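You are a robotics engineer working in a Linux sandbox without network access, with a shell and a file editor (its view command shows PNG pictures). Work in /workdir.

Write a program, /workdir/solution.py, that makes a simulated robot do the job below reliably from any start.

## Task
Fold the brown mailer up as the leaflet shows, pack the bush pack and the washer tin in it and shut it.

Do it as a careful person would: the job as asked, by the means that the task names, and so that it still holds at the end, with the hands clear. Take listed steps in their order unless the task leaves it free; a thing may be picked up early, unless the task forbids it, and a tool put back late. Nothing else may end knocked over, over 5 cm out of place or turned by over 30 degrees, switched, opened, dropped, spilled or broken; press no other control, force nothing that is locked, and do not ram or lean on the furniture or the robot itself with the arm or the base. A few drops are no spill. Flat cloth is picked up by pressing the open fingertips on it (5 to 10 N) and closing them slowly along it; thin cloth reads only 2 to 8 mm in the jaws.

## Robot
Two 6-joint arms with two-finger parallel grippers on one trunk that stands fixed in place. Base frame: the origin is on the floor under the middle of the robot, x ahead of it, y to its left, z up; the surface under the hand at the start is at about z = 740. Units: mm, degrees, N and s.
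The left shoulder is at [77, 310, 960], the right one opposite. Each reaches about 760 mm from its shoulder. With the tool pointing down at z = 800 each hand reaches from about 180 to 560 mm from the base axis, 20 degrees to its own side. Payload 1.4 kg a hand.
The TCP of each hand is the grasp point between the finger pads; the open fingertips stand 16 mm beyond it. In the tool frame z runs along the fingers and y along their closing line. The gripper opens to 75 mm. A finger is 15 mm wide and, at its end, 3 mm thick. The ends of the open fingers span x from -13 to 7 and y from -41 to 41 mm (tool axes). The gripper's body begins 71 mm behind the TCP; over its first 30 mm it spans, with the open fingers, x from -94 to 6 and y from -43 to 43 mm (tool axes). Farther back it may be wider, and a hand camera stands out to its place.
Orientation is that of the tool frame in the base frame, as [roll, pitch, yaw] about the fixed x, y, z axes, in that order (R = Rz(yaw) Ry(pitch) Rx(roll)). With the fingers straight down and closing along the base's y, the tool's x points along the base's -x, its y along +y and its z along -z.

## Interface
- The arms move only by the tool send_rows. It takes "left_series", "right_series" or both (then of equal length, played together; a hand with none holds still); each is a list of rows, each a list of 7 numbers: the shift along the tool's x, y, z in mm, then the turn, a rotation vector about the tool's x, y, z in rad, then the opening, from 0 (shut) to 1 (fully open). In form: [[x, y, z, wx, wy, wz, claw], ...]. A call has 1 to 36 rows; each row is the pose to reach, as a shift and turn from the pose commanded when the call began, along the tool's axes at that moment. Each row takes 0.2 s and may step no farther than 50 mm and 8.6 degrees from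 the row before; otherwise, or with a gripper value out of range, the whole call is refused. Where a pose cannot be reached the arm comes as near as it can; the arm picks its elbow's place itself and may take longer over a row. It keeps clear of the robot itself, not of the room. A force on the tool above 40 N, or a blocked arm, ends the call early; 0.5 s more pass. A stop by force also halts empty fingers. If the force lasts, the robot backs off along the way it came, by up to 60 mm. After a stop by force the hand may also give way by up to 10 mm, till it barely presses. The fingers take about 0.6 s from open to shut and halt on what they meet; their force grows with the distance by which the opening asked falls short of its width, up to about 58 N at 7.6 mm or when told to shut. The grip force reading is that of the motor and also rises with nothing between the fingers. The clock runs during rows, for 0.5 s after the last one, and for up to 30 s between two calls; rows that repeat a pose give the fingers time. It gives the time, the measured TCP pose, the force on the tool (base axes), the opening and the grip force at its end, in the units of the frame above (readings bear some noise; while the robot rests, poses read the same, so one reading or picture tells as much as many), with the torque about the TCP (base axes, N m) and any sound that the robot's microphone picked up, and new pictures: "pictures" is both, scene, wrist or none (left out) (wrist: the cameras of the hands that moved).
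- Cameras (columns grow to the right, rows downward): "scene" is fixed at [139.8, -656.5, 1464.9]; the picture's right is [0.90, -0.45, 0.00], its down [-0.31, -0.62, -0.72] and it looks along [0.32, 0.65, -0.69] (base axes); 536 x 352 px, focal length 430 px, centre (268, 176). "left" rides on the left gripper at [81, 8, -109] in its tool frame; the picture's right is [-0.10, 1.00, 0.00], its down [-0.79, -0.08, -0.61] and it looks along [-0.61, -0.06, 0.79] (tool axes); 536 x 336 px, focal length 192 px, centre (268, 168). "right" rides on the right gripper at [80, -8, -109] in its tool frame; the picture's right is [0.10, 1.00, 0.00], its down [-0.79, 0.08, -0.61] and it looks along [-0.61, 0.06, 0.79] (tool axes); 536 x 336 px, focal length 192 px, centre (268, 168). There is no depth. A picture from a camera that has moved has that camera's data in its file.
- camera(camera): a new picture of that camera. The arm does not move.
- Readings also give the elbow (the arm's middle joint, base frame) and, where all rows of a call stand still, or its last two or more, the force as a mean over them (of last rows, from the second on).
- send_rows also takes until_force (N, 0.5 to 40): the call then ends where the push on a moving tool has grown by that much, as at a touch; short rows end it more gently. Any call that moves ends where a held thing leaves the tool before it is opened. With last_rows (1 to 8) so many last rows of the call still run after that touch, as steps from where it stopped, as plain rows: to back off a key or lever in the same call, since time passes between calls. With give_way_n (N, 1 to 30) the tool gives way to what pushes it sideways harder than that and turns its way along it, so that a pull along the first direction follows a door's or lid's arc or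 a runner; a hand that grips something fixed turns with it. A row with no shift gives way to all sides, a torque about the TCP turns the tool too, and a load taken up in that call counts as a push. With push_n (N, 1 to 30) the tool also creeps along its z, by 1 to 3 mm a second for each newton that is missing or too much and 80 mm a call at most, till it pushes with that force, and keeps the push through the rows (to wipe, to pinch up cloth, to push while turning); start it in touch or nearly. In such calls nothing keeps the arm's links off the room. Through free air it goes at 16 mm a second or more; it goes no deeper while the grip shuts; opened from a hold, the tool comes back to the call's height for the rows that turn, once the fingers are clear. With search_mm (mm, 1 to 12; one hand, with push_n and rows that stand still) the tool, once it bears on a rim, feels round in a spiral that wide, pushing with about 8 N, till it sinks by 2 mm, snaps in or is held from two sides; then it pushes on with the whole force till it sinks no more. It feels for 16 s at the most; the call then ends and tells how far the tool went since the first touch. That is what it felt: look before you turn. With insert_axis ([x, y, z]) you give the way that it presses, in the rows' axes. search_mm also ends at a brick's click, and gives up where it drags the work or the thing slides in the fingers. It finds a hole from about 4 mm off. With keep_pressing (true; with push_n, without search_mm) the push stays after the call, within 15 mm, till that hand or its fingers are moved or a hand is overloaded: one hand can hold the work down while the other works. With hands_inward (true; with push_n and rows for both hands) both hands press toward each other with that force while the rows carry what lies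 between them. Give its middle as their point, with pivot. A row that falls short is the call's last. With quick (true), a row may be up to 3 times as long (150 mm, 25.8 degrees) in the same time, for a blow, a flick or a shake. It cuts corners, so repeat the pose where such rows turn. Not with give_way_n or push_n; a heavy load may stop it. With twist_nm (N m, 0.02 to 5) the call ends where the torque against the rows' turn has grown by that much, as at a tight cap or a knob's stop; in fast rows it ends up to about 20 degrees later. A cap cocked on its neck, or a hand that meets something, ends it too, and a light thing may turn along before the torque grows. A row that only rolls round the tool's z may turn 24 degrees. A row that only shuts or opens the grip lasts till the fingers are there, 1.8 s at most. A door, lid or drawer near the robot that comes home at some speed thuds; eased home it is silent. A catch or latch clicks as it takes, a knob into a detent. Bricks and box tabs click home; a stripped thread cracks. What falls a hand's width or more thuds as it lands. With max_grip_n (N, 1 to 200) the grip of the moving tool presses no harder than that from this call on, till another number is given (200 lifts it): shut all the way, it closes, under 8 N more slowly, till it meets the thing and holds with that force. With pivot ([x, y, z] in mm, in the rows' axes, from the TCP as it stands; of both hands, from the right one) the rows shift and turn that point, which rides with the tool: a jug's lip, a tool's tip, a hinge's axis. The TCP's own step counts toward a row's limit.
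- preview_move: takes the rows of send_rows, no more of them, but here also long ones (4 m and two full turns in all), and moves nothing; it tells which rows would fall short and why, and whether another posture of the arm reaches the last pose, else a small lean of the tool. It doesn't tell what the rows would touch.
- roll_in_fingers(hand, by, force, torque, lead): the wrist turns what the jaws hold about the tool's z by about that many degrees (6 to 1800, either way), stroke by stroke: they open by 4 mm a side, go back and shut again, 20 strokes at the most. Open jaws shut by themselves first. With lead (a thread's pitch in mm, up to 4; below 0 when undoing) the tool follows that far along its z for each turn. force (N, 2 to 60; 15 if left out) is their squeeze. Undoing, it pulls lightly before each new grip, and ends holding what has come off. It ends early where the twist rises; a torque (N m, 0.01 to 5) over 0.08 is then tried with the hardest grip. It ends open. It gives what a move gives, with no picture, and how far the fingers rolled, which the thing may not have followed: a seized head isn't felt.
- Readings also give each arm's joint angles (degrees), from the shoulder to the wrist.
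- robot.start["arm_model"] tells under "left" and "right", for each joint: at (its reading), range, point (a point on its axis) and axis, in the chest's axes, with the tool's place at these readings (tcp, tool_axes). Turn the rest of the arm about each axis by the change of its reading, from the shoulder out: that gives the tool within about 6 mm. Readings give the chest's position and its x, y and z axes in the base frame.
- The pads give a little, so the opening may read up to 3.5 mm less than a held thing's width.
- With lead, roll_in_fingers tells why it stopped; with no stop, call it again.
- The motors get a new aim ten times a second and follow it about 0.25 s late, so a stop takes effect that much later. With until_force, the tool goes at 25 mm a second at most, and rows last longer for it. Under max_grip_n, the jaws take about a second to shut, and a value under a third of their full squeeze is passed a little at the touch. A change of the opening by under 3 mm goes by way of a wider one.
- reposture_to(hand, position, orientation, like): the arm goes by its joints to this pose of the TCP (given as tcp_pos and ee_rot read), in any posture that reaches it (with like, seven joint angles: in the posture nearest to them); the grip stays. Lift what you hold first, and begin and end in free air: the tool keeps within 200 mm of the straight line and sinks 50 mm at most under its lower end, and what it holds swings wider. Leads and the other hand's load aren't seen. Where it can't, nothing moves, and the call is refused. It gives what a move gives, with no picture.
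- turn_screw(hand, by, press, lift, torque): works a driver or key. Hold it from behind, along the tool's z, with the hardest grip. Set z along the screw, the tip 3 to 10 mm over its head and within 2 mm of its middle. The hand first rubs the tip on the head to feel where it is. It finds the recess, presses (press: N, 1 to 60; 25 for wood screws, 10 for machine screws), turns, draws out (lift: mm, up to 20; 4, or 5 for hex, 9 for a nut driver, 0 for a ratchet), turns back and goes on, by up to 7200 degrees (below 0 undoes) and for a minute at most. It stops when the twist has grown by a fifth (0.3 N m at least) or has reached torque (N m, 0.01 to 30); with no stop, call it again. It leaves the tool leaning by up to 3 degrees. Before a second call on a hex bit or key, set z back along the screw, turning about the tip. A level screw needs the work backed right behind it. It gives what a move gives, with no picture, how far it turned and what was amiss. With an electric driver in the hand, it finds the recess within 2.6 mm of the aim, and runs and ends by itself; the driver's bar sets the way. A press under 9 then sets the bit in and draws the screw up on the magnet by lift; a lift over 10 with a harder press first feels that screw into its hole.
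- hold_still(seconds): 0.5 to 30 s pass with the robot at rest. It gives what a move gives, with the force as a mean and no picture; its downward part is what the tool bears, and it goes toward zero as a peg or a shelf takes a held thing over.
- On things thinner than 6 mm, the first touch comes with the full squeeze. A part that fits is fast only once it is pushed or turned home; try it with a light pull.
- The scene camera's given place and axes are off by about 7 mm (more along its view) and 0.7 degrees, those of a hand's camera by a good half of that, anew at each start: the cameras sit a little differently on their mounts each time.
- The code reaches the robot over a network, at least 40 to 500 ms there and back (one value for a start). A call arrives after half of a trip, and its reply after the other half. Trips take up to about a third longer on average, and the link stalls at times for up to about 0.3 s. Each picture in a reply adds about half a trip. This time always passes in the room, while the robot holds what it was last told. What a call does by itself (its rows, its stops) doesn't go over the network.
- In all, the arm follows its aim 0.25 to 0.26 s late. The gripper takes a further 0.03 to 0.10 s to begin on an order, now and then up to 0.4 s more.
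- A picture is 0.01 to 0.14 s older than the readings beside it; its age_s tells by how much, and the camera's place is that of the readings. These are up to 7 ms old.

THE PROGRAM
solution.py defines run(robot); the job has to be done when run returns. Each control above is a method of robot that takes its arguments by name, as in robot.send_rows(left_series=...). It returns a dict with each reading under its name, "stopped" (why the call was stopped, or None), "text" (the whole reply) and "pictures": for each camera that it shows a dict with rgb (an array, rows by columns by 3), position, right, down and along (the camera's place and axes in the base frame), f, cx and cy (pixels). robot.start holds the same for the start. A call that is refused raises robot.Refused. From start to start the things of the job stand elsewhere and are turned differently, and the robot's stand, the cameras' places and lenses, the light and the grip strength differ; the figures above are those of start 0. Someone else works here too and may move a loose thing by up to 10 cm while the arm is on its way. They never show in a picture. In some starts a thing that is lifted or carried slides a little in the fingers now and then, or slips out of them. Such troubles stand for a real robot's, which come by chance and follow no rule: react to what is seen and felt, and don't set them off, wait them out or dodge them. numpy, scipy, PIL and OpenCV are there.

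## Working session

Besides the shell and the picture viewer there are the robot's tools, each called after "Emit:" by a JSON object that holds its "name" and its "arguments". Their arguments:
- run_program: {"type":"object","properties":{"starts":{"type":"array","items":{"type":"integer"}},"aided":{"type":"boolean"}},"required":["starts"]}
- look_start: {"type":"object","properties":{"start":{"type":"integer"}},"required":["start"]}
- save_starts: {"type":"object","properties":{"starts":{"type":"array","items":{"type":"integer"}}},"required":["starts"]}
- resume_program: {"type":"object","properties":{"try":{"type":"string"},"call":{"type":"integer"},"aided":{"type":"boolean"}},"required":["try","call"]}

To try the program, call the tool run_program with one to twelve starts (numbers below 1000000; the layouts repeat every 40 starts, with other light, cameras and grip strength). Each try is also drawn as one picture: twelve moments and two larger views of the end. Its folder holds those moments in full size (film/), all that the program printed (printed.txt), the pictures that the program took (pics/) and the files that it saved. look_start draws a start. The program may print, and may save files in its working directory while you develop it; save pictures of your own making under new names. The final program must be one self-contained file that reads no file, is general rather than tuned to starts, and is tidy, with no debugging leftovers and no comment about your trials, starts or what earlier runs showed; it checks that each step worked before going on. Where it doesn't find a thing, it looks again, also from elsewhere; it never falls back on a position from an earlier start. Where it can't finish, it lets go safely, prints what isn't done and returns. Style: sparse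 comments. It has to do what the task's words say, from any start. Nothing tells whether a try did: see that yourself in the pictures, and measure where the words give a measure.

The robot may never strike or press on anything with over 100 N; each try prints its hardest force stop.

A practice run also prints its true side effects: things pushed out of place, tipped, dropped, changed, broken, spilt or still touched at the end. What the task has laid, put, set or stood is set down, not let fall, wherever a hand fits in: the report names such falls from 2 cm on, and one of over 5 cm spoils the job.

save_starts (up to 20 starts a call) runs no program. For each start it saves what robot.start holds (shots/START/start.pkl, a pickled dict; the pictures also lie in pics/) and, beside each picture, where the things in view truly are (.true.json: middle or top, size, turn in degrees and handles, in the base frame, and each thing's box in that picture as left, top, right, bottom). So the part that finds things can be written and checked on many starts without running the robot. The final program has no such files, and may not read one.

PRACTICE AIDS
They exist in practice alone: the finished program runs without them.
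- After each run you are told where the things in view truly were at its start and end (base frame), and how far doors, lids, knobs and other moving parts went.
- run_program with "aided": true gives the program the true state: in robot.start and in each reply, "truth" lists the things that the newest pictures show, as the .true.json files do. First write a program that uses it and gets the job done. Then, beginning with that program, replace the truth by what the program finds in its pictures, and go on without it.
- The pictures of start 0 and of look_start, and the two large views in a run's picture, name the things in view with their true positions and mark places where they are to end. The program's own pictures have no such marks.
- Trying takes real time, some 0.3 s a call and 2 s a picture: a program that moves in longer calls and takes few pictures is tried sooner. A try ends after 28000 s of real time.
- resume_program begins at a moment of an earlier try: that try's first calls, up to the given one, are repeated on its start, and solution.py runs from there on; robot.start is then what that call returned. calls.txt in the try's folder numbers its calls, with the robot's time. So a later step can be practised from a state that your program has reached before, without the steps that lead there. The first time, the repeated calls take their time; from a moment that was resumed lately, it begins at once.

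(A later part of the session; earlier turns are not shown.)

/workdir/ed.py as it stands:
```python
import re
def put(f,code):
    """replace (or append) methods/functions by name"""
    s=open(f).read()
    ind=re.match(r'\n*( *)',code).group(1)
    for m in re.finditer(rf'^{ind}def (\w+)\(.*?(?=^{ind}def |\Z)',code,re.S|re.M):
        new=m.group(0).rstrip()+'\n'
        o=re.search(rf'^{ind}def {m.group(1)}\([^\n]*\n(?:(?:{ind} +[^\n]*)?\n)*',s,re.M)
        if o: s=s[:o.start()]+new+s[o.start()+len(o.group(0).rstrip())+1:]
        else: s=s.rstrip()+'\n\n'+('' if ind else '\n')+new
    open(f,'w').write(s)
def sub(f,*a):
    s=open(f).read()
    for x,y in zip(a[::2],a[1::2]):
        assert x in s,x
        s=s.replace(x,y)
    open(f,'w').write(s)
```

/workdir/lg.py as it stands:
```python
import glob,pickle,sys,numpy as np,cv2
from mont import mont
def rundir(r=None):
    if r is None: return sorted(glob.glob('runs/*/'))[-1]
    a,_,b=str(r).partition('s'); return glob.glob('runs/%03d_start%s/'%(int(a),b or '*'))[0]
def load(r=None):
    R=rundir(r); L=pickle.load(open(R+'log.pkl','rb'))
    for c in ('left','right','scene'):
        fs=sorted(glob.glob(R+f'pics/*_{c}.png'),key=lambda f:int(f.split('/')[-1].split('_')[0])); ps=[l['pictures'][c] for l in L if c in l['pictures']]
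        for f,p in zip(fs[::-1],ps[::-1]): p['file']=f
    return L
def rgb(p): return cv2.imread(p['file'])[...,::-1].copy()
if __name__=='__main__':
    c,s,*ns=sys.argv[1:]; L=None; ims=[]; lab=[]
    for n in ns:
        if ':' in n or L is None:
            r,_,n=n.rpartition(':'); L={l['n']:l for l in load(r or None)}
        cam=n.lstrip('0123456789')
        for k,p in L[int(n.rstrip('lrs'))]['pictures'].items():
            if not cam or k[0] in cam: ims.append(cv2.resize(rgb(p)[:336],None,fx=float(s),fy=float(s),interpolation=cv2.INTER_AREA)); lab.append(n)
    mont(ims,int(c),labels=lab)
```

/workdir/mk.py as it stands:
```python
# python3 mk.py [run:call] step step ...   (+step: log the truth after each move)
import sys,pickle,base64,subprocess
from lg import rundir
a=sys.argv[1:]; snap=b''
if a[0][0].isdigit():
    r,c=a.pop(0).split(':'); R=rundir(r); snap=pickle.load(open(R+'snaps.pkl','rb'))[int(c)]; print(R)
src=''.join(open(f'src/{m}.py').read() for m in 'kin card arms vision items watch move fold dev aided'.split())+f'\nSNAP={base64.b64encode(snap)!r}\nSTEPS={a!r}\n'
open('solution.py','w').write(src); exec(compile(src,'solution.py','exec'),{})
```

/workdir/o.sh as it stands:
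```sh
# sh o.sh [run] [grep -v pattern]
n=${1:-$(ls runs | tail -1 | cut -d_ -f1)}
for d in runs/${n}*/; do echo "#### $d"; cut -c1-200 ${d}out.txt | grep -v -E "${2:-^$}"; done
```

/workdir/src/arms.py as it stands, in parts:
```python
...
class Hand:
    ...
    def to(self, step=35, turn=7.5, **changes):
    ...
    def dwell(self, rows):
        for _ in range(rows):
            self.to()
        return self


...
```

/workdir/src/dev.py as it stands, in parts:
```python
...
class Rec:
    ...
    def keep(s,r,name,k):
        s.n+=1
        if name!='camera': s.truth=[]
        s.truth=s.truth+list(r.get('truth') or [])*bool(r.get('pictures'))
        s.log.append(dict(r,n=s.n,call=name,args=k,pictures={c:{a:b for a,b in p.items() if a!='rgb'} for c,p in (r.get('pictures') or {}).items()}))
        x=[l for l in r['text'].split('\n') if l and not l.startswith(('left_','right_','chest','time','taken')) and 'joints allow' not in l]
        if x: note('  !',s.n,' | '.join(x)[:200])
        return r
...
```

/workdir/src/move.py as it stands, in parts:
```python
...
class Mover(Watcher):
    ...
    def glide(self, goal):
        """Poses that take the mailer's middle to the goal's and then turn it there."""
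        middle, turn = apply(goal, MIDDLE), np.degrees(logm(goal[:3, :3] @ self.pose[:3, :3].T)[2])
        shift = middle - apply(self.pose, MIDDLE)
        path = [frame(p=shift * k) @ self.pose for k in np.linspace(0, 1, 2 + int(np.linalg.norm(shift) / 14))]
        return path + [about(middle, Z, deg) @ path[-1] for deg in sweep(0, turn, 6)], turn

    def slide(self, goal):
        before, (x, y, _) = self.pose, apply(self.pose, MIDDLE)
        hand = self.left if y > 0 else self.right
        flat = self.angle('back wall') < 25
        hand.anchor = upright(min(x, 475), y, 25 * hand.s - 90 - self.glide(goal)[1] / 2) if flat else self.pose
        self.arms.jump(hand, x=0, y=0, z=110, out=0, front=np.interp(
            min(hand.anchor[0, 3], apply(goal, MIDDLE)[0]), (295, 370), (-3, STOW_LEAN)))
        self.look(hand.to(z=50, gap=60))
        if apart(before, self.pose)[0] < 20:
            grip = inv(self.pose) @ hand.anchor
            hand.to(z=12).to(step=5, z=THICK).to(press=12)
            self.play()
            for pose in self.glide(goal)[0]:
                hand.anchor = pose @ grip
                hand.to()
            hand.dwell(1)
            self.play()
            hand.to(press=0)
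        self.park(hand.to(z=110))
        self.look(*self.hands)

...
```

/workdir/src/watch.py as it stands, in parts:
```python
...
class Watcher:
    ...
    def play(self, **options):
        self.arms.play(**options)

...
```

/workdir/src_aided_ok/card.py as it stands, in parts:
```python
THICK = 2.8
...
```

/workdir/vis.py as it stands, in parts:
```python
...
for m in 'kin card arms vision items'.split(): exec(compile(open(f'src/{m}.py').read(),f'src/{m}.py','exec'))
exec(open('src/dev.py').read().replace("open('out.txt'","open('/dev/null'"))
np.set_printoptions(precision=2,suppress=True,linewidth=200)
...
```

Emit:
{"name": "run_program", "arguments": {"starts": [1,28], "aided": true}}

```text
start 1: the program ran to its end; ended at 176 s after 153 calls; force stops 1, the hardest at 40 N; side effects: none; picture: runs/045_start1/film.png
truly, at the start (base frame, mm): brown mailer middle [284.0, -111.0, 741.0], turned -134.0 degrees; bush pack middle [222.0, 126.0, 750.0], turned -102.0 degrees; brown mailer inside top [287.0, -113.0, 743.0], turned -134.0 degrees; washer tin middle [271.0, -397.0, 749.0], turned -153.0 degrees; brown mailer left front ear middle [299.0, 27.0, 741.0], turned to -0.0 degrees (shut 90.0, open 0.0); brown mailer right lid wing middle [337.0, -303.0, 741.0], turned to 0.0 degrees (shut 90.0, open 0.0); brown mailer right back ear middle [270.0, -248.0, 741.0], turned to 0.0 degrees (shut 90.0, open 0.0); brown mailer front wall middle [222.0, -51.0, 741.0], turned to 0.0 degrees (shut 90.0, open 0.0); brown mailer left outer wall middle [368.0, -24.0, 741.0], turned to -0.0 degrees (shut 90.0, open 0.0); brown mailer left wall top middle [393.0, 2.0, 741.0], turned to 0.0 degrees (shut 90.0, open 0.0); brown mailer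 right wall top middle [175.0, -223.0, 741.0], turned to 0.0 degrees (shut 90.0, open 0.0); brown mailer left inner wall middle [418.0, 27.0, 741.0], turned to 0.0 degrees (shut 90.0, open 0.0); brown mailer right inner wall middle [151.0, -249.0, 741.0], turned to 0.0 degrees (shut 90.0, open 0.0); brown mailer right outer wall middle [200.0, -198.0, 741.0], turned to -0.0 degrees (shut 90.0, open 0.0); brown mailer lid middle [407.0, -230.0, 741.0], turned to -0.0 degrees (shut 90.0, open 0.0); brown mailer back wall middle [347.0, -171.0, 741.0], turned to -0.0 degrees (shut 90.0, open 0.0)
truly, at the end (base frame, mm): brown mailer middle [259.0, 13.0, 742.0], turned -133.0 degrees; bush pack middle [517.0, 289.0, 750.0], turned 0.0 degrees; brown mailer inside top [262.0, 10.0, 743.0], turned -133.0 degrees; washer tin middle [271.0, -397.0, 749.0], turned -153.0 degrees; test nipple middle [342.0, 380.0, 766.0], turned -90.0 degrees; test nipple middle [390.0, 380.0, 766.0], turned -90.0 degrees; sealing sleeve middle [273.0, 360.0, 749.0], turned -90.0 degrees; blanking slide middle [341.0, 465.0, 799.0], turned -90.0 degrees; nipple holder middle [390.0, 380.0, 750.0], turned -90.0 degrees; blanking slide middle [389.0, 465.0, 799.0], turned -90.0 degrees; test nipple middle [438.0, 380.0, 766.0], turned -90.0 degrees; sealing sleeve middle [269.0, 420.0, 749.0], turned -90.0 degrees; brown mailer right lid wing middle [315.0, -178.0, 742.0], turned to 0.3 degrees (shut 90.0, open 0.0); blanking slide middle [437.0, 465.0, 799.0], turned -90.0 degrees; brown mailer left front ear middle [272.0, 150.0, 742.0], turned to 0.4 degrees (shut 90.0, open 0.0); slide holder middle [390.0, 465.0, 755.0], turned -90.0 degrees
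truly, parts that move: brown mailer left front ear turns from 90 (shut) to 0 (open) degrees: -0 at the start, -0 to 0.4 on the way, 0.4 at the end; brown mailer right lid wing turns from 90 (shut) to 0 (open) degrees: 0 at the start, 0 to 0.3 on the way, 0.3 at the end; brown mailer right back ear turns from 90 (shut) to 0 (open) degrees: 0 at the start, 0 to 0.1 on the way, 0.1 at the end; brown mailer front wall turns from 90 (shut) to 0 (open) degrees: 0 at the start, 0 to 0.2 on the way, 0.2 at the end; brown mailer left outer wall turns from 90 (shut) to 0 (open) degrees: -0 at the start, -0 to 0.6 on the way, 0 at the end; brown mailer left wall top turns from 90 (shut) to 0 (open) degrees: 0 at the start, -0.2 to 0 on the way, 0 at the end; brown mailer right wall top turns from 90 (shut) to 0 (open) degrees: 0 at the start, -0.1 to 0 on the way, -0 at the end; brown mailer left inner wall turns from 90 (shut) to 0 (open) degrees: 0 at the start, 0 to 0 on the way, -0 at the end

start 28: the program ran to its end; ended at 65 s after 54 calls; force stops 2, the hardest at 40 N; side effects: mailer is still touched; picture: runs/045_start28/film.png
truly, at the start (base frame, mm): brown mailer middle [506.0, -272.0, 741.0], turned 146.0 degrees; bush pack middle [582.0, 97.0, 750.0], turned 75.0 degrees; brown mailer inside top [504.0, -275.0, 743.0], turned 146.0 degrees; washer tin middle [596.0, -527.0, 749.0], turned 149.0 degrees; sealing sleeve middle [423.0, 360.0, 749.0], turned -90.0 degrees; sealing sleeve middle [419.0, 420.0, 749.0], turned -90.0 degrees; blanking slide middle [491.0, 465.0, 799.0], turned -90.0 degrees; sealing sleeve middle [423.0, 480.0, 749.0], turned -90.0 degrees; test nipple middle [492.0, 380.0, 766.0], turned -90.0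 degrees; blanking slide middle [539.0, 465.0, 799.0], turned -90.0 degrees; test nipple middle [540.0, 380.0, 766.0], turned -90.0 degrees; nipple holder middle [540.0, 380.0, 750.0], turned -90.0 degrees; brown mailer tuck flap middle [366.0, -482.0, 741.0], turned to -0.0 degrees (shut 90.0, open 0.0); slide holder middle [540.0, 465.0, 755.0], turned -90.0 degrees; brown mailer right lid wing middle [327.0, -359.0, 741.0], turned to 0.0 degrees (shut 90.0, open 0.0); blanking slide middle [587.0, 465.0, 799.0], turned -90.0 degrees
truly, at the end (base frame, mm): brown mailer middle [516.0, -249.0, 741.0], turned 146.0 degrees; bush pack middle [522.0, 284.0, 750.0], turned 169.0 degrees; brown mailer inside top [514.0, -252.0, 743.0], turned 146.0 degrees; washer tin middle [596.0, -527.0, 749.0], turned 149.0 degrees; brown mailer back wall middle [468.0, -321.0, 742.0], turned to 0.0 degrees (shut 90.0, open 0.0); brown mailer right back ear middle [379.0, -259.0, 742.0], turned to 0.1 degrees (shut 90.0, open 0.0); brown mailer right outer wall middle [416.0, -181.0, 742.0], turned to 0.2 degrees (shut 90.0, open 0.0); brown mailer left back ear middle [559.0, -380.0, 742.0], turned to 0.0 degrees (shut 90.0, open 0.0); brown mailer lid middle [421.0, -391.0, 742.0], turned to -0.1 degrees (shut 90.0, open 0.0); brown mailer front wall middle [565.0, -177.0, 742.0], turned to 0.2 degrees (shut 90.0, open 0.0); brown mailer left outer wall middle [617.0, -316.0, 742.0], turned to 0.2 degrees (shut 90.0, open 0.0); brown mailer right lid wing middle [337.0, -335.0, 742.0], turned to 0.0 degrees (shut 90.0, open 0.0); brown mailer right wall top middle [386.0, -161.0, 742.0], turned to 0.0 degrees (shut 90.0, open 0.0); brown mailer left lid wing middle [505.0,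 -447.0, 742.0], turned to 0.0 degrees (shut 90.0, open 0.0); brown mailer right front ear middle [474.0, -118.0, 742.0], turned to 0.0 degrees (shut 90.0, open 0.0); brown mailer left wall top middle [647.0, -336.0, 742.0], turned to -0.1 degrees (shut 90.0, open 0.0)
truly, parts that move: brown mailer tuck flap turns from 90 (shut) to 0 (open) degrees: -0 at the start, -0 to -0 on the way, -0 at the end; brown mailer right lid wing turns from 90 (shut) to 0 (open) degrees: 0 at the start, 0 to 0 on the way, 0 at the end; brown mailer right back ear turns from 90 (shut) to 0 (open) degrees: 0 at the start, 0 to 0.1 on the way, 0.1 at the end; brown mailer right outer wall turns from 90 (shut) to 0 (open) degrees: -0 at the start, -0 to 0.4 on the way, 0.2 at the end; brown mailer right wall top turns from 90 (shut) to 0 (open) degrees: 0 at the start, 0 to 0 on the way, 0 at the end; brown mailer back wall turns from 90 (shut) to 0 (open) degrees: -0 at the start, -0 to 0.1 on the way, 0 at the end; brown mailer lid turns from 90 (shut) to 0 (open) degrees: -0 at the start, -0.1 to -0 on the way, -0.1 at the end; brown mailer right inner wall turns from 90 (shut) to 0 (open) degrees: 0 at the start, 0 to 0 on the way, 0 at the end
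```

```bash
cd /workdir && sh o.sh
```

```text
#### runs/045_start1/
== survey() @ 0 t 0
33 calib 0.96  | err [282,-110,-134]
== +lay_out() @ 34 t 34
38 bush pack [220,126,258] [222,126,750,-102,0]
41 bush pack [222,128,258] [222,126,750,-102,0]
  42 (284.3 -110.7 -0.3 y-134.1 t0)  | l e[-1,-1,1] F[-1,-1,0] op52
  43 (284.2 -110.7 -0.1 y-134.0 t0)  | l e[0,-4,2] F[1,-5,9] op52
  44 (284.2 -110.7 -0.1 y-134.0 t0)  | l e[-2,-1,-1] F[0,1,-2] op68
46 bush pack [510,288,0] [517,289,750,0,0]
51 look 0.98 (284.2 -110.7 -0.3 y-134.0 t0)  | err [2,-2,0]
  52 (284.3 -110.6 -0.2 y-134.0 t0)  | r e[0,-1,1] F[1,1,21] op60
  ! 53 stops so far: 1, the hardest at 40 N | stopped in row 6 (right hand): the force on the tool passed its limit at 40 N (the readings are from after the stop); the commanded pose is now the measur
PRINT While trying to bring the mailer in front of the robot: stopped in row 6 (right hand): the force on the tool passed its limit at 40 N (the readings are from after the stop); the commanded pose i
  ! 54 stops so far: 1, the hardest at 40 N
  54 (274.0 -77.0 0.2 y-134.3 t0)  | r e[13,-16,4] F[5,1,15] op74
  ! 55 stops so far: 1, the hardest at 40 N
  55 (273.7 -74.9 0.2 y-134.4 t0)  | r e[0,-1,-4] F[0,1,-2] op75
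  ! 56 stops so far: 1, the hardest at 40 N
  ! 57 stops so far: 1, the hardest at 40 N
  ! 58 stops so far: 1, the hardest at 40 N
  ! 59 stops so far: 1, the hardest at 40 N
60 look 0.97 (273.7 -74.8 0.1 y-134.3 t0)  | err [2,-1,0]
  ! 61 stops so far: 1, the hardest at 40 N
  61 (273.7 -74.8 0.1 y-134.3 t0)  | r e[0,-1,-2] F[-1,0,-2] op60
  ! 62 stops so far: 1, the hardest at 40 N
  ! 63 stops so far: 1, the hardest at 40 N
65 look 0.99 (274.0 -75.0 -0.0 y-134.0 t0)  | err [1,-4,0]
  ! 66 stops so far: 1, the hardest at 40 N
  ! 67 stops so far: 1, the hardest at 40 N
  ! 68 stops so far: 1, the hardest at 40 N
69 look 0.93 (273.7 -74.9 0.2 y-134.4 t0)  | err [2,-2,0]
  ! 70 stops so far: 1, the hardest at 40 N
  70 (273.7 -74.9 0.1 y-134.4 t0)  | r e[0,-1,1] F[-1,0,21] op60
  ! 71 stops so far: 1, the hardest at 40 N
  71 (268.2 -22.3 0.1 y-133.7 t0)  | r e[28,-30,5] F[8,-4,18] op59
  ! 72 stops so far: 1, the hardest at 40 N
  72 (269.3 -11.6 0.3 y-133.9 t0)  | r e[1,-1,-3] F[2,-2,-2] op60
  ! 73 stops so far: 1, the hardest at 40 N
  ! 74 stops so far: 1, the hardest at 40 N
76 look 0.99 (269.0 -12.0 0.1 y-134.0 t0)  | err [1,-4,0]
  ! 77 stops so far: 1, the hardest at 40 N
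  ! 78 stops so far: 1, the hardest at 40 N
  ! 79 stops so far: 1, the hardest at 40 N
80 look 0.95 (269.3 -11.6 0.3 y-134.0 t0)  | err [3,0,0]
  ! 81 stops so far: 1, the hardest at 40 N
  81 (269.3 -11.6 0.1 y-134.0 t0)  | r e[1,0,1] F[-1,2,20] op60
  ! 82 stops so far: 1, the hardest at 40 N
  82 (269.1 -5.4 0.2 y-134.0 t0)  | r e[22,-28,5] F[7,-4,17] op59
  ! 83 stops so far: 1, the hardest at 40 N
  83 (270.8 4.3 0.2 y-134.3 t0)  | r e[2,0,-3] F[1,-1,-2] op60
  ! 84 stops so far: 1, the hardest at 40 N
  ! 85 stops so far: 1, the hardest at 40 N
87 look 0.98 (271.0 4.0 -0.0 y-134.0 t0)  | err [2,-4,0]
  ! 88 stops so far: 1, the hardest at 40 N
  ! 89 stops so far: 1, the hardest at 40 N
  ! 90 stops so far: 1, the hardest at 40 N
91 look 0.97 (270.8 4.4 0.2 y-134.3 t0)  | err [2,-1,0]
  ! 92 stops so far: 1, the hardest at 40 N
  92 (270.8 4.4 0.1 y-134.3 t0)  | r e[0,0,1] F[0,0,20] op60
  ! 93 stops so far: 1, the hardest at 40 N
  93 (270.5 4.5 0.1 y-134.2 t0)  | r e[18,-2,3] F[8,0,24] op59
  ! 94 stops so far: 1, the hardest at 40 N
  94 (266.1 7.4 0.3 y-133.9 t0)  | r e[2,-1,-2] F[1,1,-2] op60
  ! 95 stops so far: 1, the hardest at 40 N
  ! 96 stops so far: 1, the hardest at 40 N
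98 look 0.98 (266.0 7.0 0.1 y-134.0 t0)  | err [1,-4,0]
  ! 99 stops so far: 1, the hardest at 40 N
  ! 100 stops so far: 1, the hardest at 40 N
  ! 101 stops so far: 1, the hardest at 40 N
102 look 0.96 (266.1 7.4 0.3 y-133.9 t0)  | err [2,-1,0]
  ! 103 stops so far: 1, the hardest at 40 N
  103 (266.1 7.4 0.1 y-133.9 t0)  | r e[1,-1,1] F[-1,2,20] op60
  ! 104 stops so far: 1, the hardest at 40 N
  104 (266.1 7.4 0.1 y-133.9 t0)  | r e[14,-4,3] F[6,3,22] op59
  ! 105 stops so far: 1, the hardest at 40 N
  105 (263.6 9.1 0.2 y-133.6 t0)  | r e[2,0,-2] F[1,-1,-2] op60
  ! 106 stops so far: 1, the hardest at 40 N
  ! 107 stops so far: 1, the hardest at 40 N
109 look 0.99 (264.0 9.0 -0.0 y-134.0 t0)  | err [2,-4,0]
  ! 110 stops so far: 1, the hardest at 40 N
  ! 111 stops so far: 1, the hardest at 40 N
  ! 112 stops so far: 1, the hardest at 40 N
113 look 0.98 (263.6 9.0 0.2 y-133.6 t0)  | err [2,-2,0]
  ! 114 stops so far: 1, the hardest at 40 N
  114 (263.6 9.1 0.1 y-133.6 t0)  | r e[0,0,1] F[-1,3,23] op60
  ! 115 stops so far: 1, the hardest at 40 N
  115 (263.5 9.1 0.1 y-133.6 t0)  | r e[12,-4,3] F[7,-1,21] op59
  ! 116 stops so far: 1, the hardest at 40 N
  116 (262.1 10.0 0.3 y-133.5 t0)  | r e[2,-1,-2] F[0,4,-2] op60
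  ! 117 stops so far: 1, the hardest at 40 N
  ! 118 stops so far: 1, the hardest at 40 N
120 look 0.99 (262.0 10.0 0.1 y-134.0 t0)  | err [1,-4,0]
  ! 121 stops so far: 1, the hardest at 40 N
  ! 122 stops so far: 1, the hardest at 40 N
  ! 123 stops so far: 1, the hardest at 40 N
124 look 0.97 (262.1 10.0 0.4 y-133.5 t0)  | err [2,-1,0]
  ! 125 stops so far: 1, the hardest at 40 N
  125 (262.1 10.0 0.1 y-133.5 t0)  | r e[0,0,1] F[-2,3,20] op60
  ! 126 stops so far: 1, the hardest at 40 N
  126 (262.1 10.1 0.1 y-133.5 t0)  | r e[10,-3,3] F[7,0,21] op59
  ! 127 stops so far: 1, the hardest at 40 N
  127 (260.9 11.1 0.2 y-133.4 t0)  | r e[3,0,-1] F[1,-1,-2] op60
  ! 128 stops so far: 1, the hardest at 40 N
  ! 129 stops so far: 1, the hardest at 40 N
131 look 0.99 (261.0 11.0 -0.0 y-133.0 t0)  | err [2,-4,-1]
  ! 132 stops so far: 1, the hardest at 40 N
  ! 133 stops so far: 1, the hardest at 40 N
  ! 134 stops so far: 1, the hardest at 40 N
135 look 0.97 (260.8 11.1 0.2 y-133.4 t0)  | err [2,-2,0]
  ! 136 stops so far: 1, the hardest at 40 N
  136 (260.8 11.1 0.1 y-133.4 t0)  | r e[0,-1,1] F[0,2,20] op60
  ! 137 stops so far: 1, the hardest at 40 N
  137 (260.8 11.1 0.1 y-133.4 t0)  | r e[9,-5,2] F[5,3,21] op59
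  ! 138 stops so far: 1, the hardest at 40 N
  138 (259.5 12.2 0.2 y-133.3 t0)  | r e[3,0,-2] F[1,-3,-3] op60
  ! 139 stops so far: 1, the hardest at 40 N
  ! 140 stops so far: 1, the hardest at 40 N
142 look 1.00 (260.0 12.0 -0.0 y-133.0 t0)  | err [2,-5,0]
  ! 143 stops so far: 1, the hardest at 40 N
  ! 144 stops so far: 1, the hardest at 40 N
  ! 145 stops so far: 1, the hardest at 40 N
146 look 0.98 (259.5 12.2 0.2 y-133.3 t0)  | err [2,-2,0]
  ! 147 stops so far: 1, the hardest at 40 N
  147 (259.5 12.2 0.1 y-133.3 t0)  | r e[1,-1,2] F[3,0,20] op60
  ! 148 stops so far: 1, the hardest at 40 N
  148 (259.4 12.3 0.1 y-133.3 t0)  | r e[8,-5,3] F[5,-2,21] op59
  ! 149 stops so far: 1, the hardest at 40 N
  149 (259.0 12.7 0.3 y-133.3 t0)  | r e[2,0,-1] F[1,3,-2] op60
  ! 150 stops so far: 1, the hardest at 40 N
  ! 151 stops so far: 1, the hardest at 40 N
153 look 0.99 (259.0 13.0 0.1 y-133.0 t0)  | err [2,-4,0]
FAILED Unfinished('bring the mailer in front of the robot')
#### runs/045_start28/
== survey() @ 0 t 0
33 calib 0.98  | err [499,-271,-214]
== +lay_out() @ 34 t 36
38 bush pack [574,98,75] [582,97,750,75,0]
41 bush pack [572,100,75] [582,97,750,75,0]
  42 (505.9 -272.0 -0.1 y146.4 t0)  | l e[-1,0,0] F[6,1,1] op54
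  43 (506.0 -272.1 -0.1 y146.3 t0)  | l e[1,-2,3] F[0,-3,7] op54
  44 (505.9 -271.9 -0.1 y146.4 t0)  | l e[0,-1,-2] F[1,-1,-4] op68
46 bush pack [512,284,170] [522,284,750,169,0]
51 look 0.89 (506.0 -272.0 -0.3 y146.4 t0)  | err [8,4,0]
  52 (506.0 -272.0 0.1 y146.4 t0)  | r e[-1,-2,1] F[0,-3,26] op60
  ! 53 stops so far: 1, the hardest at 40 N | stopped in row 6 (right hand): the force on the tool passed its limit at 40 N (the readings are from after the stop); the commanded pose is now the measur
PRINT While trying to bring the mailer in front of the robot: stopped in row 6 (right hand): the force on the tool passed its limit at 40 N (the readings are from after the stop); the commanded pose i
  ! 54 stops so far: 2, the hardest at 40 N | stopped in row 3 (right hand): the force on the tool passed its limit at 40 N (the readings are from after the stop); the commanded pose is now the measur
FAILED Setback('stopped in row 3 (right hand): the force on the tool passed its limit at 40 N (the readings are from after the stop); the commanded pose is now the measured one')
```

```bash
cd /workdir && python3 - <<'EOF'
from ed import *
sub('src/dev.py',"'time','taken')","'time','taken','stops so far')","[:200])","[:130])")
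sub('src/move.py',"""            hand.to(z=12).to(step=5, z=THICK).to(press=12)
            self.play()
            for pose in self.glide(goal)[0]:
                hand.anchor = pose @ grip
                hand.to()
            hand.dwell(1)
            self.play()
            hand.to(press=0)
""","""            hand.to(z=13)
            self.play()
            hand.dwell(6)
            self.play(push_n=2)
            for pose in self.glide(goal)[0]:
                hand.anchor = pose @ grip
                hand.to()
            hand.dwell(1)
            self.play(push_n=2)
""")
open('o.sh','w').write('''# sh o.sh [grep -v pattern] [lines] [run]
n=${3:-$(ls runs | tail -1 | cut -d_ -f1)}
for d in runs/${n}*/; do echo "#### $d"; cut -c1-190 ${d}out.txt | grep -v -E "${1:-^$}" | head -${2:-40}; done
''')
EOF
python3 mk.py 45s28:34 '+lay_out()' 'study()' 'look(L,R)' 'look(L)' 'look(R)'
```

```text
runs/045_start28/
```

Emit:
{"name": "resume_program", "arguments": {"try": "045_start28", "call": 34, "aided": true}}

```text
start 28: the program ran to its end; ended at 157 s after 85 calls; force stops 0; side effects: none; picture: runs/046_start28/film.png
truly, at the start (base frame, mm): brown mailer middle [506.0, -272.0, 741.0], turned 146.0 degrees; bush pack middle [582.0, 97.0, 750.0], turned 75.0 degrees; brown mailer inside top [504.0, -275.0, 743.0], turned 146.0 degrees; washer tin middle [596.0, -527.0, 749.0], turned 149.0 degrees; sealing sleeve middle [423.0, 360.0, 749.0], turned -90.0 degrees; sealing sleeve middle [419.0, 420.0, 749.0], turned -90.0 degrees; blanking slide middle [491.0, 465.0, 799.0], turned -90.0 degrees; sealing sleeve middle [423.0, 480.0, 749.0], turned -90.0 degrees; test nipple middle [492.0, 380.0, 766.0], turned -90.0 degrees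; blanking slide middle [539.0, 465.0, 799.0], turned -90.0 degrees; test nipple middle [540.0, 380.0, 766.0], turned -90.0 degrees; nipple holder middle [540.0, 380.0, 750.0], turned -90.0 degrees; brown mailer tuck flap middle [366.0, -482.0, 741.0], turned to -0.0 degrees (shut 90.0, open 0.0); slide holder middle [540.0, 465.0, 755.0], turned -90.0 degrees; brown mailer right lid wing middle [327.0, -359.0, 741.0], turned to 0.0 degrees (shut 90.0, open 0.0); blanking slide middle [587.0, 465.0, 799.0], turned -90.0 degrees
truly, at the end (base frame, mm): brown mailer middle [513.0, -132.0, 742.0], turned 141.0 degrees; bush pack middle [526.0, 285.0, 750.0], turned 173.0 degrees; brown mailer inside top [511.0, -135.0, 743.0], turned 141.0 degrees; washer tin middle [596.0, -527.0, 749.0], turned 149.0 degrees; brown mailer tuck flap middle [353.0, -327.0, 742.0], turned to 0.0 degrees (shut 90.0, open 0.0); brown mailer lid middle [404.0, -264.0, 742.0], turned to 0.0 degrees (shut 90.0, open 0.0); sealing sleeve middle [423.0, 360.0, 749.0], turned -90.0 degrees; brown mailer right lid wing middle [326.0, -200.0, 742.0], turned to 0.0 degrees (shut 90.0, open 0.0); sealing sleeve middle [419.0, 420.0, 749.0], turned -90.0 degrees; test nipple middle [492.0, 380.0, 766.0], turned -90.0 degrees; brown mailer left lid wing middle [482.0, -329.0, 742.0], turned to 0.0 degrees (shut 90.0, open 0.0); blanking slide middle [491.0, 465.0, 799.0], turned -90.0 degrees; brown mailer back wall middle [458.0, -199.0, 742.0], turned to -0.0 degrees (shut 90.0, open 0.0); test nipple middle [540.0, 380.0, 766.0], turned -90.0 degrees; brown mailer right back ear middle [375.0, -129.0, 742.0], turned to 0.0 degrees (shut 90.0, open 0.0); sealing sleeve middle [423.0, 480.0,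 749.0], turned -90.0 degrees
truly, parts that move: brown mailer tuck flap turns from 90 (shut) to 0 (open) degrees: -0 at the start, -0 to -0 on the way, 0 at the end; brown mailer right lid wing turns from 90 (shut) to 0 (open) degrees: 0 at the start, 0 to 0 on the way, 0 at the end; brown mailer right back ear turns from 90 (shut) to 0 (open) degrees: 0 at the start, 0 to 0 on the way, 0 at the end; brown mailer right outer wall turns from 90 (shut) to 0 (open) degrees: -0 at the start, -0 to -0 on the way, 0 at the end; brown mailer right wall top turns from 90 (shut) to 0 (open) degrees: 0 at the start, 0 to 0 on the way, 0 at the end; brown mailer back wall turns from 90 (shut) to 0 (open) degrees: -0 at the start, -0 to -0 on the way, -0 at the end; brown mailer lid turns from 90 (shut) to 0 (open) degrees: -0 at the start, -0 to -0 on the way, 0 at the end; brown mailer right inner wall turns from 90 (shut) to 0 (open) degrees: 0 at the start, 0 to 0 on the way, 0 at the end
```

```bash
cd /workdir && sh o.sh
```

```text
#### runs/046_start28/
== +lay_out() @ 34 t 36
38 bush pack [574,98,75] [582,97,750,75,0]
41 bush pack [572,100,75] [582,97,750,75,0]
  42 (505.9 -272.0 -0.1 y146.4 t0)  | l e[0,0,1] F[6,0,3] op52
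  43 (506.0 -272.1 -0.1 y146.3 t0)  | l e[0,0,4] F[0,-5,8] op51
  44 (505.9 -271.9 -0.1 y146.4 t0)  | l e[-1,-1,-2] F[1,0,-2] op68
46 bush pack [516,284,174] [526,285,750,173,0]
51 look 0.90 (506.0 -272.0 -0.3 y146.4 t0)  | err [8,4,0]
  52 (506.0 -272.0 -0.3 y146.4 t0)  | r e[0,-1,1] F[0,0,2] op60
  53 (506.0 -272.0 -0.3 y146.4 t0)  | r e[-1,0,-2] F[-2,-2,2] op60
  54 (508.1 -255.3 0.2 y145.2 t0)  | r e[7,2,-7] F[4,-1,5] op60
  55 (508.1 -255.3 0.2 y145.3 t0)  | r e[1,4,-11] F[0,0,-2] op60
59 look 0.98 (507.9 -255.5 0.2 y145.1 t0)  | err [8,3,0]
63 look 0.92 (508.0 -255.4 0.4 y145.2 t0)  | err [8,4,0]
  64 (508.0 -255.4 0.4 y145.2 t0)  | r e[0,0,1] F[0,-1,2] op60
  65 (508.0 -255.4 0.4 y145.2 t0)  | r e[0,0,-2] F[-1,-3,2] op60
  66 (510.1 -235.9 0.2 y144.1 t0)  | r e[0,6,-7] F[2,-6,5] op60
  67 (510.2 -235.8 0.2 y144.1 t0)  | r e[0,5,-12] F[1,-3,0] op60
71 look 0.93 (510.0 -235.7 0.2 y144.0 t0)  | err [7,2,0]
75 look 0.91 (510.1 -235.7 0.4 y144.0 t0)  | err [8,4,0]
  76 (510.1 -235.7 0.4 y144.0 t0)  | r e[0,0,2] F[0,0,3] op59
  77 (510.1 -235.7 0.4 y144.0 t0)  | r e[0,0,-2] F[-1,-4,1] op59
  78 (512.3 -213.9 0.3 y142.8 t0)  | r e[0,4,-7] F[0,-2,1] op59
  79 (512.3 -213.9 0.2 y142.8 t0)  | r e[0,4,-10] F[1,-1,-2] op59
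83 look 0.99 (512.3 -213.8 0.2 y142.8 t0)  | err [7,2,0]
87 look 0.92 (512.4 -213.8 0.4 y142.7 t0)  | err [8,4,0]
  88 (512.4 -213.8 0.4 y142.7 t0)  | r e[0,0,1] F[-1,0,2] op60
  89 (512.4 -213.8 0.4 y142.7 t0)  | r e[0,1,-2] F[0,0,1] op60
  90 (515.4 -182.4 0.3 y141.2 t0)  | r e[2,5,-5] F[1,-3,3] op60
  91 (515.4 -182.4 0.3 y141.2 t0)  | r e[0,4,-10] F[-1,4,-2] op60
95 look 0.98 (515.3 -182.3 0.1 y141.3 t0)  | err [7,3,0]
99 look 0.90 (515.4 -182.4 0.4 y141.2 t0)  | err [7,4,0]
  100 (515.4 -182.4 0.4 y141.2 t0)  | r e[0,0,1] F[0,-1,2] op60
  101 (515.4 -182.4 0.4 y141.2 t0)  | r e[0,0,-2] F[0,-1,1] op60
  102 (515.4 -159.1 0.3 y140.7 t0)  | r e[2,4,-5] F[0,-5,2] op60
  103 (515.4 -159.1 0.3 y140.7 t0)  | r e[1,3,-9] F[0,0,-2] op60
107 look 0.98 (515.2 -159.0 0.1 y140.8 t0)  | err [7,3,0]
111 look 0.90 (515.4 -159.1 0.4 y140.7 t0)  | err [7,5,0]
  112 (515.4 -159.1 0.4 y140.7 t0)  | r e[0,0,1] F[0,0,2] op60
  113 (515.4 -159.1 0.4 y140.7 t0)  | r e[-1,0,-3] F[0,-3,1] op60
```

```bash
cd /workdir && python3 - <<'EOF'
from ed import *
sub('src/move.py',"hand.to(z=13)","hand.to(z=10)","push_n=2","push_n=5","hand.dwell(6)","hand.dwell(8)")
EOF
python3 mk.py 45s28:34 '+lay_out()' 'study()' 'look(L,R)' 'look(L)' 'look(R)'
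```

```text
runs/045_start28/
```

Emit:
{"name": "resume_program", "arguments": {"try": "045_start28", "call": 34, "aided": true}}

```text
start 28: the program ran to its end; ended at 256 s after 145 calls; force stops 0; side effects: none; picture: runs/047_start28/film.png
truly, at the start (base frame, mm): brown mailer middle [506.0, -272.0, 741.0], turned 146.0 degrees; bush pack middle [582.0, 97.0, 750.0], turned 75.0 degrees; brown mailer inside top [504.0, -275.0, 743.0], turned 146.0 degrees; washer tin middle [596.0, -527.0, 749.0], turned 149.0 degrees; sealing sleeve middle [423.0, 360.0, 749.0], turned -90.0 degrees; sealing sleeve middle [419.0, 420.0, 749.0], turned -90.0 degrees; blanking slide middle [491.0, 465.0, 799.0], turned -90.0 degrees; sealing sleeve middle [423.0, 480.0, 749.0], turned -90.0 degrees; test nipple middle [492.0, 380.0, 766.0], turned -90.0 degrees; blanking slide middle [539.0, 465.0, 799.0], turned -90.0 degrees; test nipple middle [540.0, 380.0, 766.0], turned -90.0 degrees; nipple holder middle [540.0, 380.0, 750.0], turned -90.0 degrees; brown mailer tuck flap middle [366.0, -482.0, 741.0], turned to -0.0 degrees (shut 90.0, open 0.0); slide holder middle [540.0, 465.0, 755.0], turned -90.0 degrees; brown mailer right lid wing middle [327.0, -359.0, 741.0], turned to 0.0 degrees (shut 90.0, open 0.0); blanking slide middle [587.0, 465.0, 799.0], turned -90.0 degrees
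truly, at the end (base frame, mm): brown mailer middle [582.0, -1.0, 742.0], turned 165.0 degrees; bush pack middle [522.0, 285.0, 750.0], turned 169.0 degrees; brown mailer inside top [581.0, -5.0, 743.0], turned 165.0 degrees; washer tin middle [596.0, -527.0, 749.0], turned 149.0 degrees; sealing sleeve middle [423.0, 360.0, 749.0], turned -90.0 degrees; sealing sleeve middle [419.0, 420.0, 749.0], turned -90.0 degrees; test nipple middle [492.0, 380.0, 766.0], turned -90.0 degrees; blanking slide middle [491.0, 465.0, 799.0], turned -90.0 degrees; brown mailer tuck flap middle [515.0, -245.0, 742.0], turned to 0.0 degrees (shut 90.0, open 0.0); test nipple middle [540.0, 380.0, 766.0], turned -90.0 degrees; sealing sleeve middle [423.0, 480.0, 749.0], turned -90.0 degrees; brown mailer right lid wing middle [439.0, -140.0, 742.0], turned to 0.5 degrees (shut 90.0, open 0.0); nipple holder middle [540.0, 380.0, 750.0], turned -90.0 degrees; blanking slide middle [539.0, 465.0, 799.0], turned -90.0 degrees; test nipple middle [588.0, 380.0, 766.0], turned -90.0 degrees; brown mailer lid middle [537.0, -167.0, 742.0], turned to 0.0 degrees (shut 90.0, open 0.0)
truly, parts that move: brown mailer tuck flap turns from 90 (shut) to 0 (open) degrees: -0 at the start, -0 to -0 on the way, 0 at the end; brown mailer right lid wing turns from 90 (shut) to 0 (open) degrees: 0 at the start, 0 to 0.5 on the way, 0.5 at the end; brown mailer right back ear turns from 90 (shut) to 0 (open) degrees: 0 at the start, 0 to 0.9 on the way, 0.4 at the end; brown mailer right outer wall turns from 90 (shut) to 0 (open) degrees: -0 at the start, -0 to -0 on the way, 0 at the end; brown mailer right wall top turns from 90 (shut) to 0 (open) degrees: 0 at the start, 0 to 0.1 on the way, 0.1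 at the end; brown mailer back wall turns from 90 (shut) to 0 (open) degrees: -0 at the start, -0 to -0 on the way, -0 at the end; brown mailer lid turns from 90 (shut) to 0 (open) degrees: -0 at the start, -0 to 0.1 on the way, 0 at the end; brown mailer right inner wall turns from 90 (shut) to 0 (open) degrees: 0 at the start, 0 to 0 on the way, 0 at the end
```

```bash
cd /workdir && sh o.sh 'bush|  4[234]' 50
```

```text
#### runs/047_start28/
== +lay_out() @ 34 t 36
51 look 0.90 (506.0 -272.0 -0.3 y146.4 t0)  | err [8,4,0]
  52 (506.0 -272.0 -0.3 y146.4 t0)  | r e[0,0,1] F[0,-1,3] op60
  53 (507.3 -272.1 0.0 y146.3 t0)  | r e[0,1,-3] F[-2,-5,9] op60
  54 (518.5 -182.5 0.3 y142.1 t0)  | r e[4,4,-3] F[2,-7,4] op60
  55 (518.5 -182.2 0.3 y142.1 t0)  | r e[1,4,-8] F[0,-1,-2] op60
59 look 0.99 (518.5 -182.4 0.2 y142.2 t0)  | err [7,3,0]
63 look 0.91 (518.5 -182.3 0.3 y142.2 t0)  | err [8,4,0]
  64 (518.5 -182.3 0.3 y142.2 t0)  | r e[0,1,1] F[0,0,3] op60
  65 (520.9 -181.9 0.2 y142.2 t0)  | r e[1,3,-3] F[-2,-7,8] op60
  66 (525.7 -126.4 0.3 y138.4 t0)  | r e[3,3,-2] F[0,-5,5] op60
  67 (525.7 -126.3 0.3 y138.4 t0)  | r e[1,3,-8] F[0,-1,-2] op60
71 look 0.88 (525.6 -126.1 0.1 y138.5 t0)  | err [7,5,0]
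75 look 0.92 (525.7 -126.3 0.3 y138.4 t0)  | err [7,5,0]
  76 (525.7 -126.3 0.3 y138.4 t0)  | r e[0,0,2] F[0,0,2] op60
  77 (527.6 -125.5 0.2 y138.4 t0)  | r e[0,2,-3] F[0,-1,9] op60
  78 (529.8 -63.4 0.2 y134.4 t0)  | r e[1,7,-2] F[1,-3,5] op60
  79 (529.6 -63.4 0.3 y134.4 t0)  | r e[1,4,-9] F[-1,0,-2] op60
83 look 0.96 (530.0 -63.0 0.1 y134.0 t0)  | err [7,5,1]
87 look 0.93 (529.7 -63.4 0.3 y134.4 t0)  | err [6,6,0]
  88 (529.7 -63.4 0.3 y134.4 t0)  | r e[-1,0,2] F[-1,0,2] op60
  89 (531.8 -62.4 0.1 y134.3 t0)  | r e[-1,2,-2] F[1,-6,8] op60
  90 (531.5 -17.7 0.3 y135.3 t0)  | r e[4,5,-3] F[0,-2,6] op60
  91 (530.9 -17.2 0.2 y135.4 t0)  | r e[1,4,-9] F[-1,-1,-1] op60
95 look 0.99 (531.0 -17.0 0.1 y135.0 t0)  | err [7,4,1]
99 look 0.93 (530.9 -17.1 0.3 y135.5 t0)  | err [8,5,0]
  100 (530.9 -17.1 0.3 y135.5 t0)  | r e[0,-1,1] F[1,-3,1] op60
  101 (532.9 -16.0 0.2 y135.3 t0)  | r e[0,2,-2] F[1,-6,6] op60
  102 (532.3 5.0 0.2 y134.2 t0)  | r e[2,13,-2] F[2,-4,4] op60
  103 (531.9 5.1 0.1 y134.4 t0)  | r e[2,4,-10] F[0,0,-2] op60
107 look 0.98 (532.0 5.0 -0.0 y134.0 t0)  | err [6,4,0]
111 look 0.97 (531.9 5.1 0.1 y134.4 t0)  | err [6,4,0]
  112 (531.9 5.1 0.1 y134.4 t0)  | r e[0,0,2] F[0,0,1] op60
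  113 (532.1 5.0 0.0 y134.4 t0)  | r e[0,1,-3] F[4,-2,7] op60
  114 (537.4 13.7 0.2 y136.8 t0)  | r e[-4,-8,-2] F[0,0,7] op60
  115 (537.4 13.7 0.2 y136.8 t0)  | r e[0,-9,-7] F[0,0,-3] op60
119 look 0.98 (537.0 14.0 0.1 y137.0 t0)  | err [7,3,0]
123 look 0.94 (537.4 13.7 0.3 y136.8 t0)  | err [8,4,0]
  124 (537.4 13.7 0.3 y136.8 t0)  | r e[-1,-1,3] F[0,0,2] op60
  125 (537.5 13.6 0.1 y136.8 t0)  | r e[0,2,-3] F[3,-2,7] op60
  126 (552.2 16.4 0.2 y135.0 t0)  | r e[-2,-10,-2] F[-5,-2,4] op60
  127 (552.1 16.4 0.1 y135.0 t0)  | r e[1,-8,-7] F[0,0,-3] op60
131 look 0.99 (552.0 16.0 -0.0 y135.0 t0)  | err [7,4,0]
135 look 0.98 (552.1 16.4 0.1 y135.0 t0)  | err [7,6,0]
  136 (552.1 16.4 0.1 y135.0 t0)  | r e[0,0,2] F[-1,0,1] op60
  137 (552.4 16.4 0.1 y134.9 t0)  | r e[1,2,-3] F[5,-3,8] op60
  138 (571.4 6.4 0.0 y135.0 t0)  | r e[-1,-10,-1] F[-5,-1,2] op60
  139 (571.4 6.4 0.3 y135.0 t0)  | r e[0,-9,-6] F[0,1,-3] op60
143 look 0.98 (571.0 6.0 0.1 y135.0 t0)  | err [7,3,0]
147 look 0.98 (571.4 6.4 0.3 y135.0 t0)  | err [7,6,0]
```

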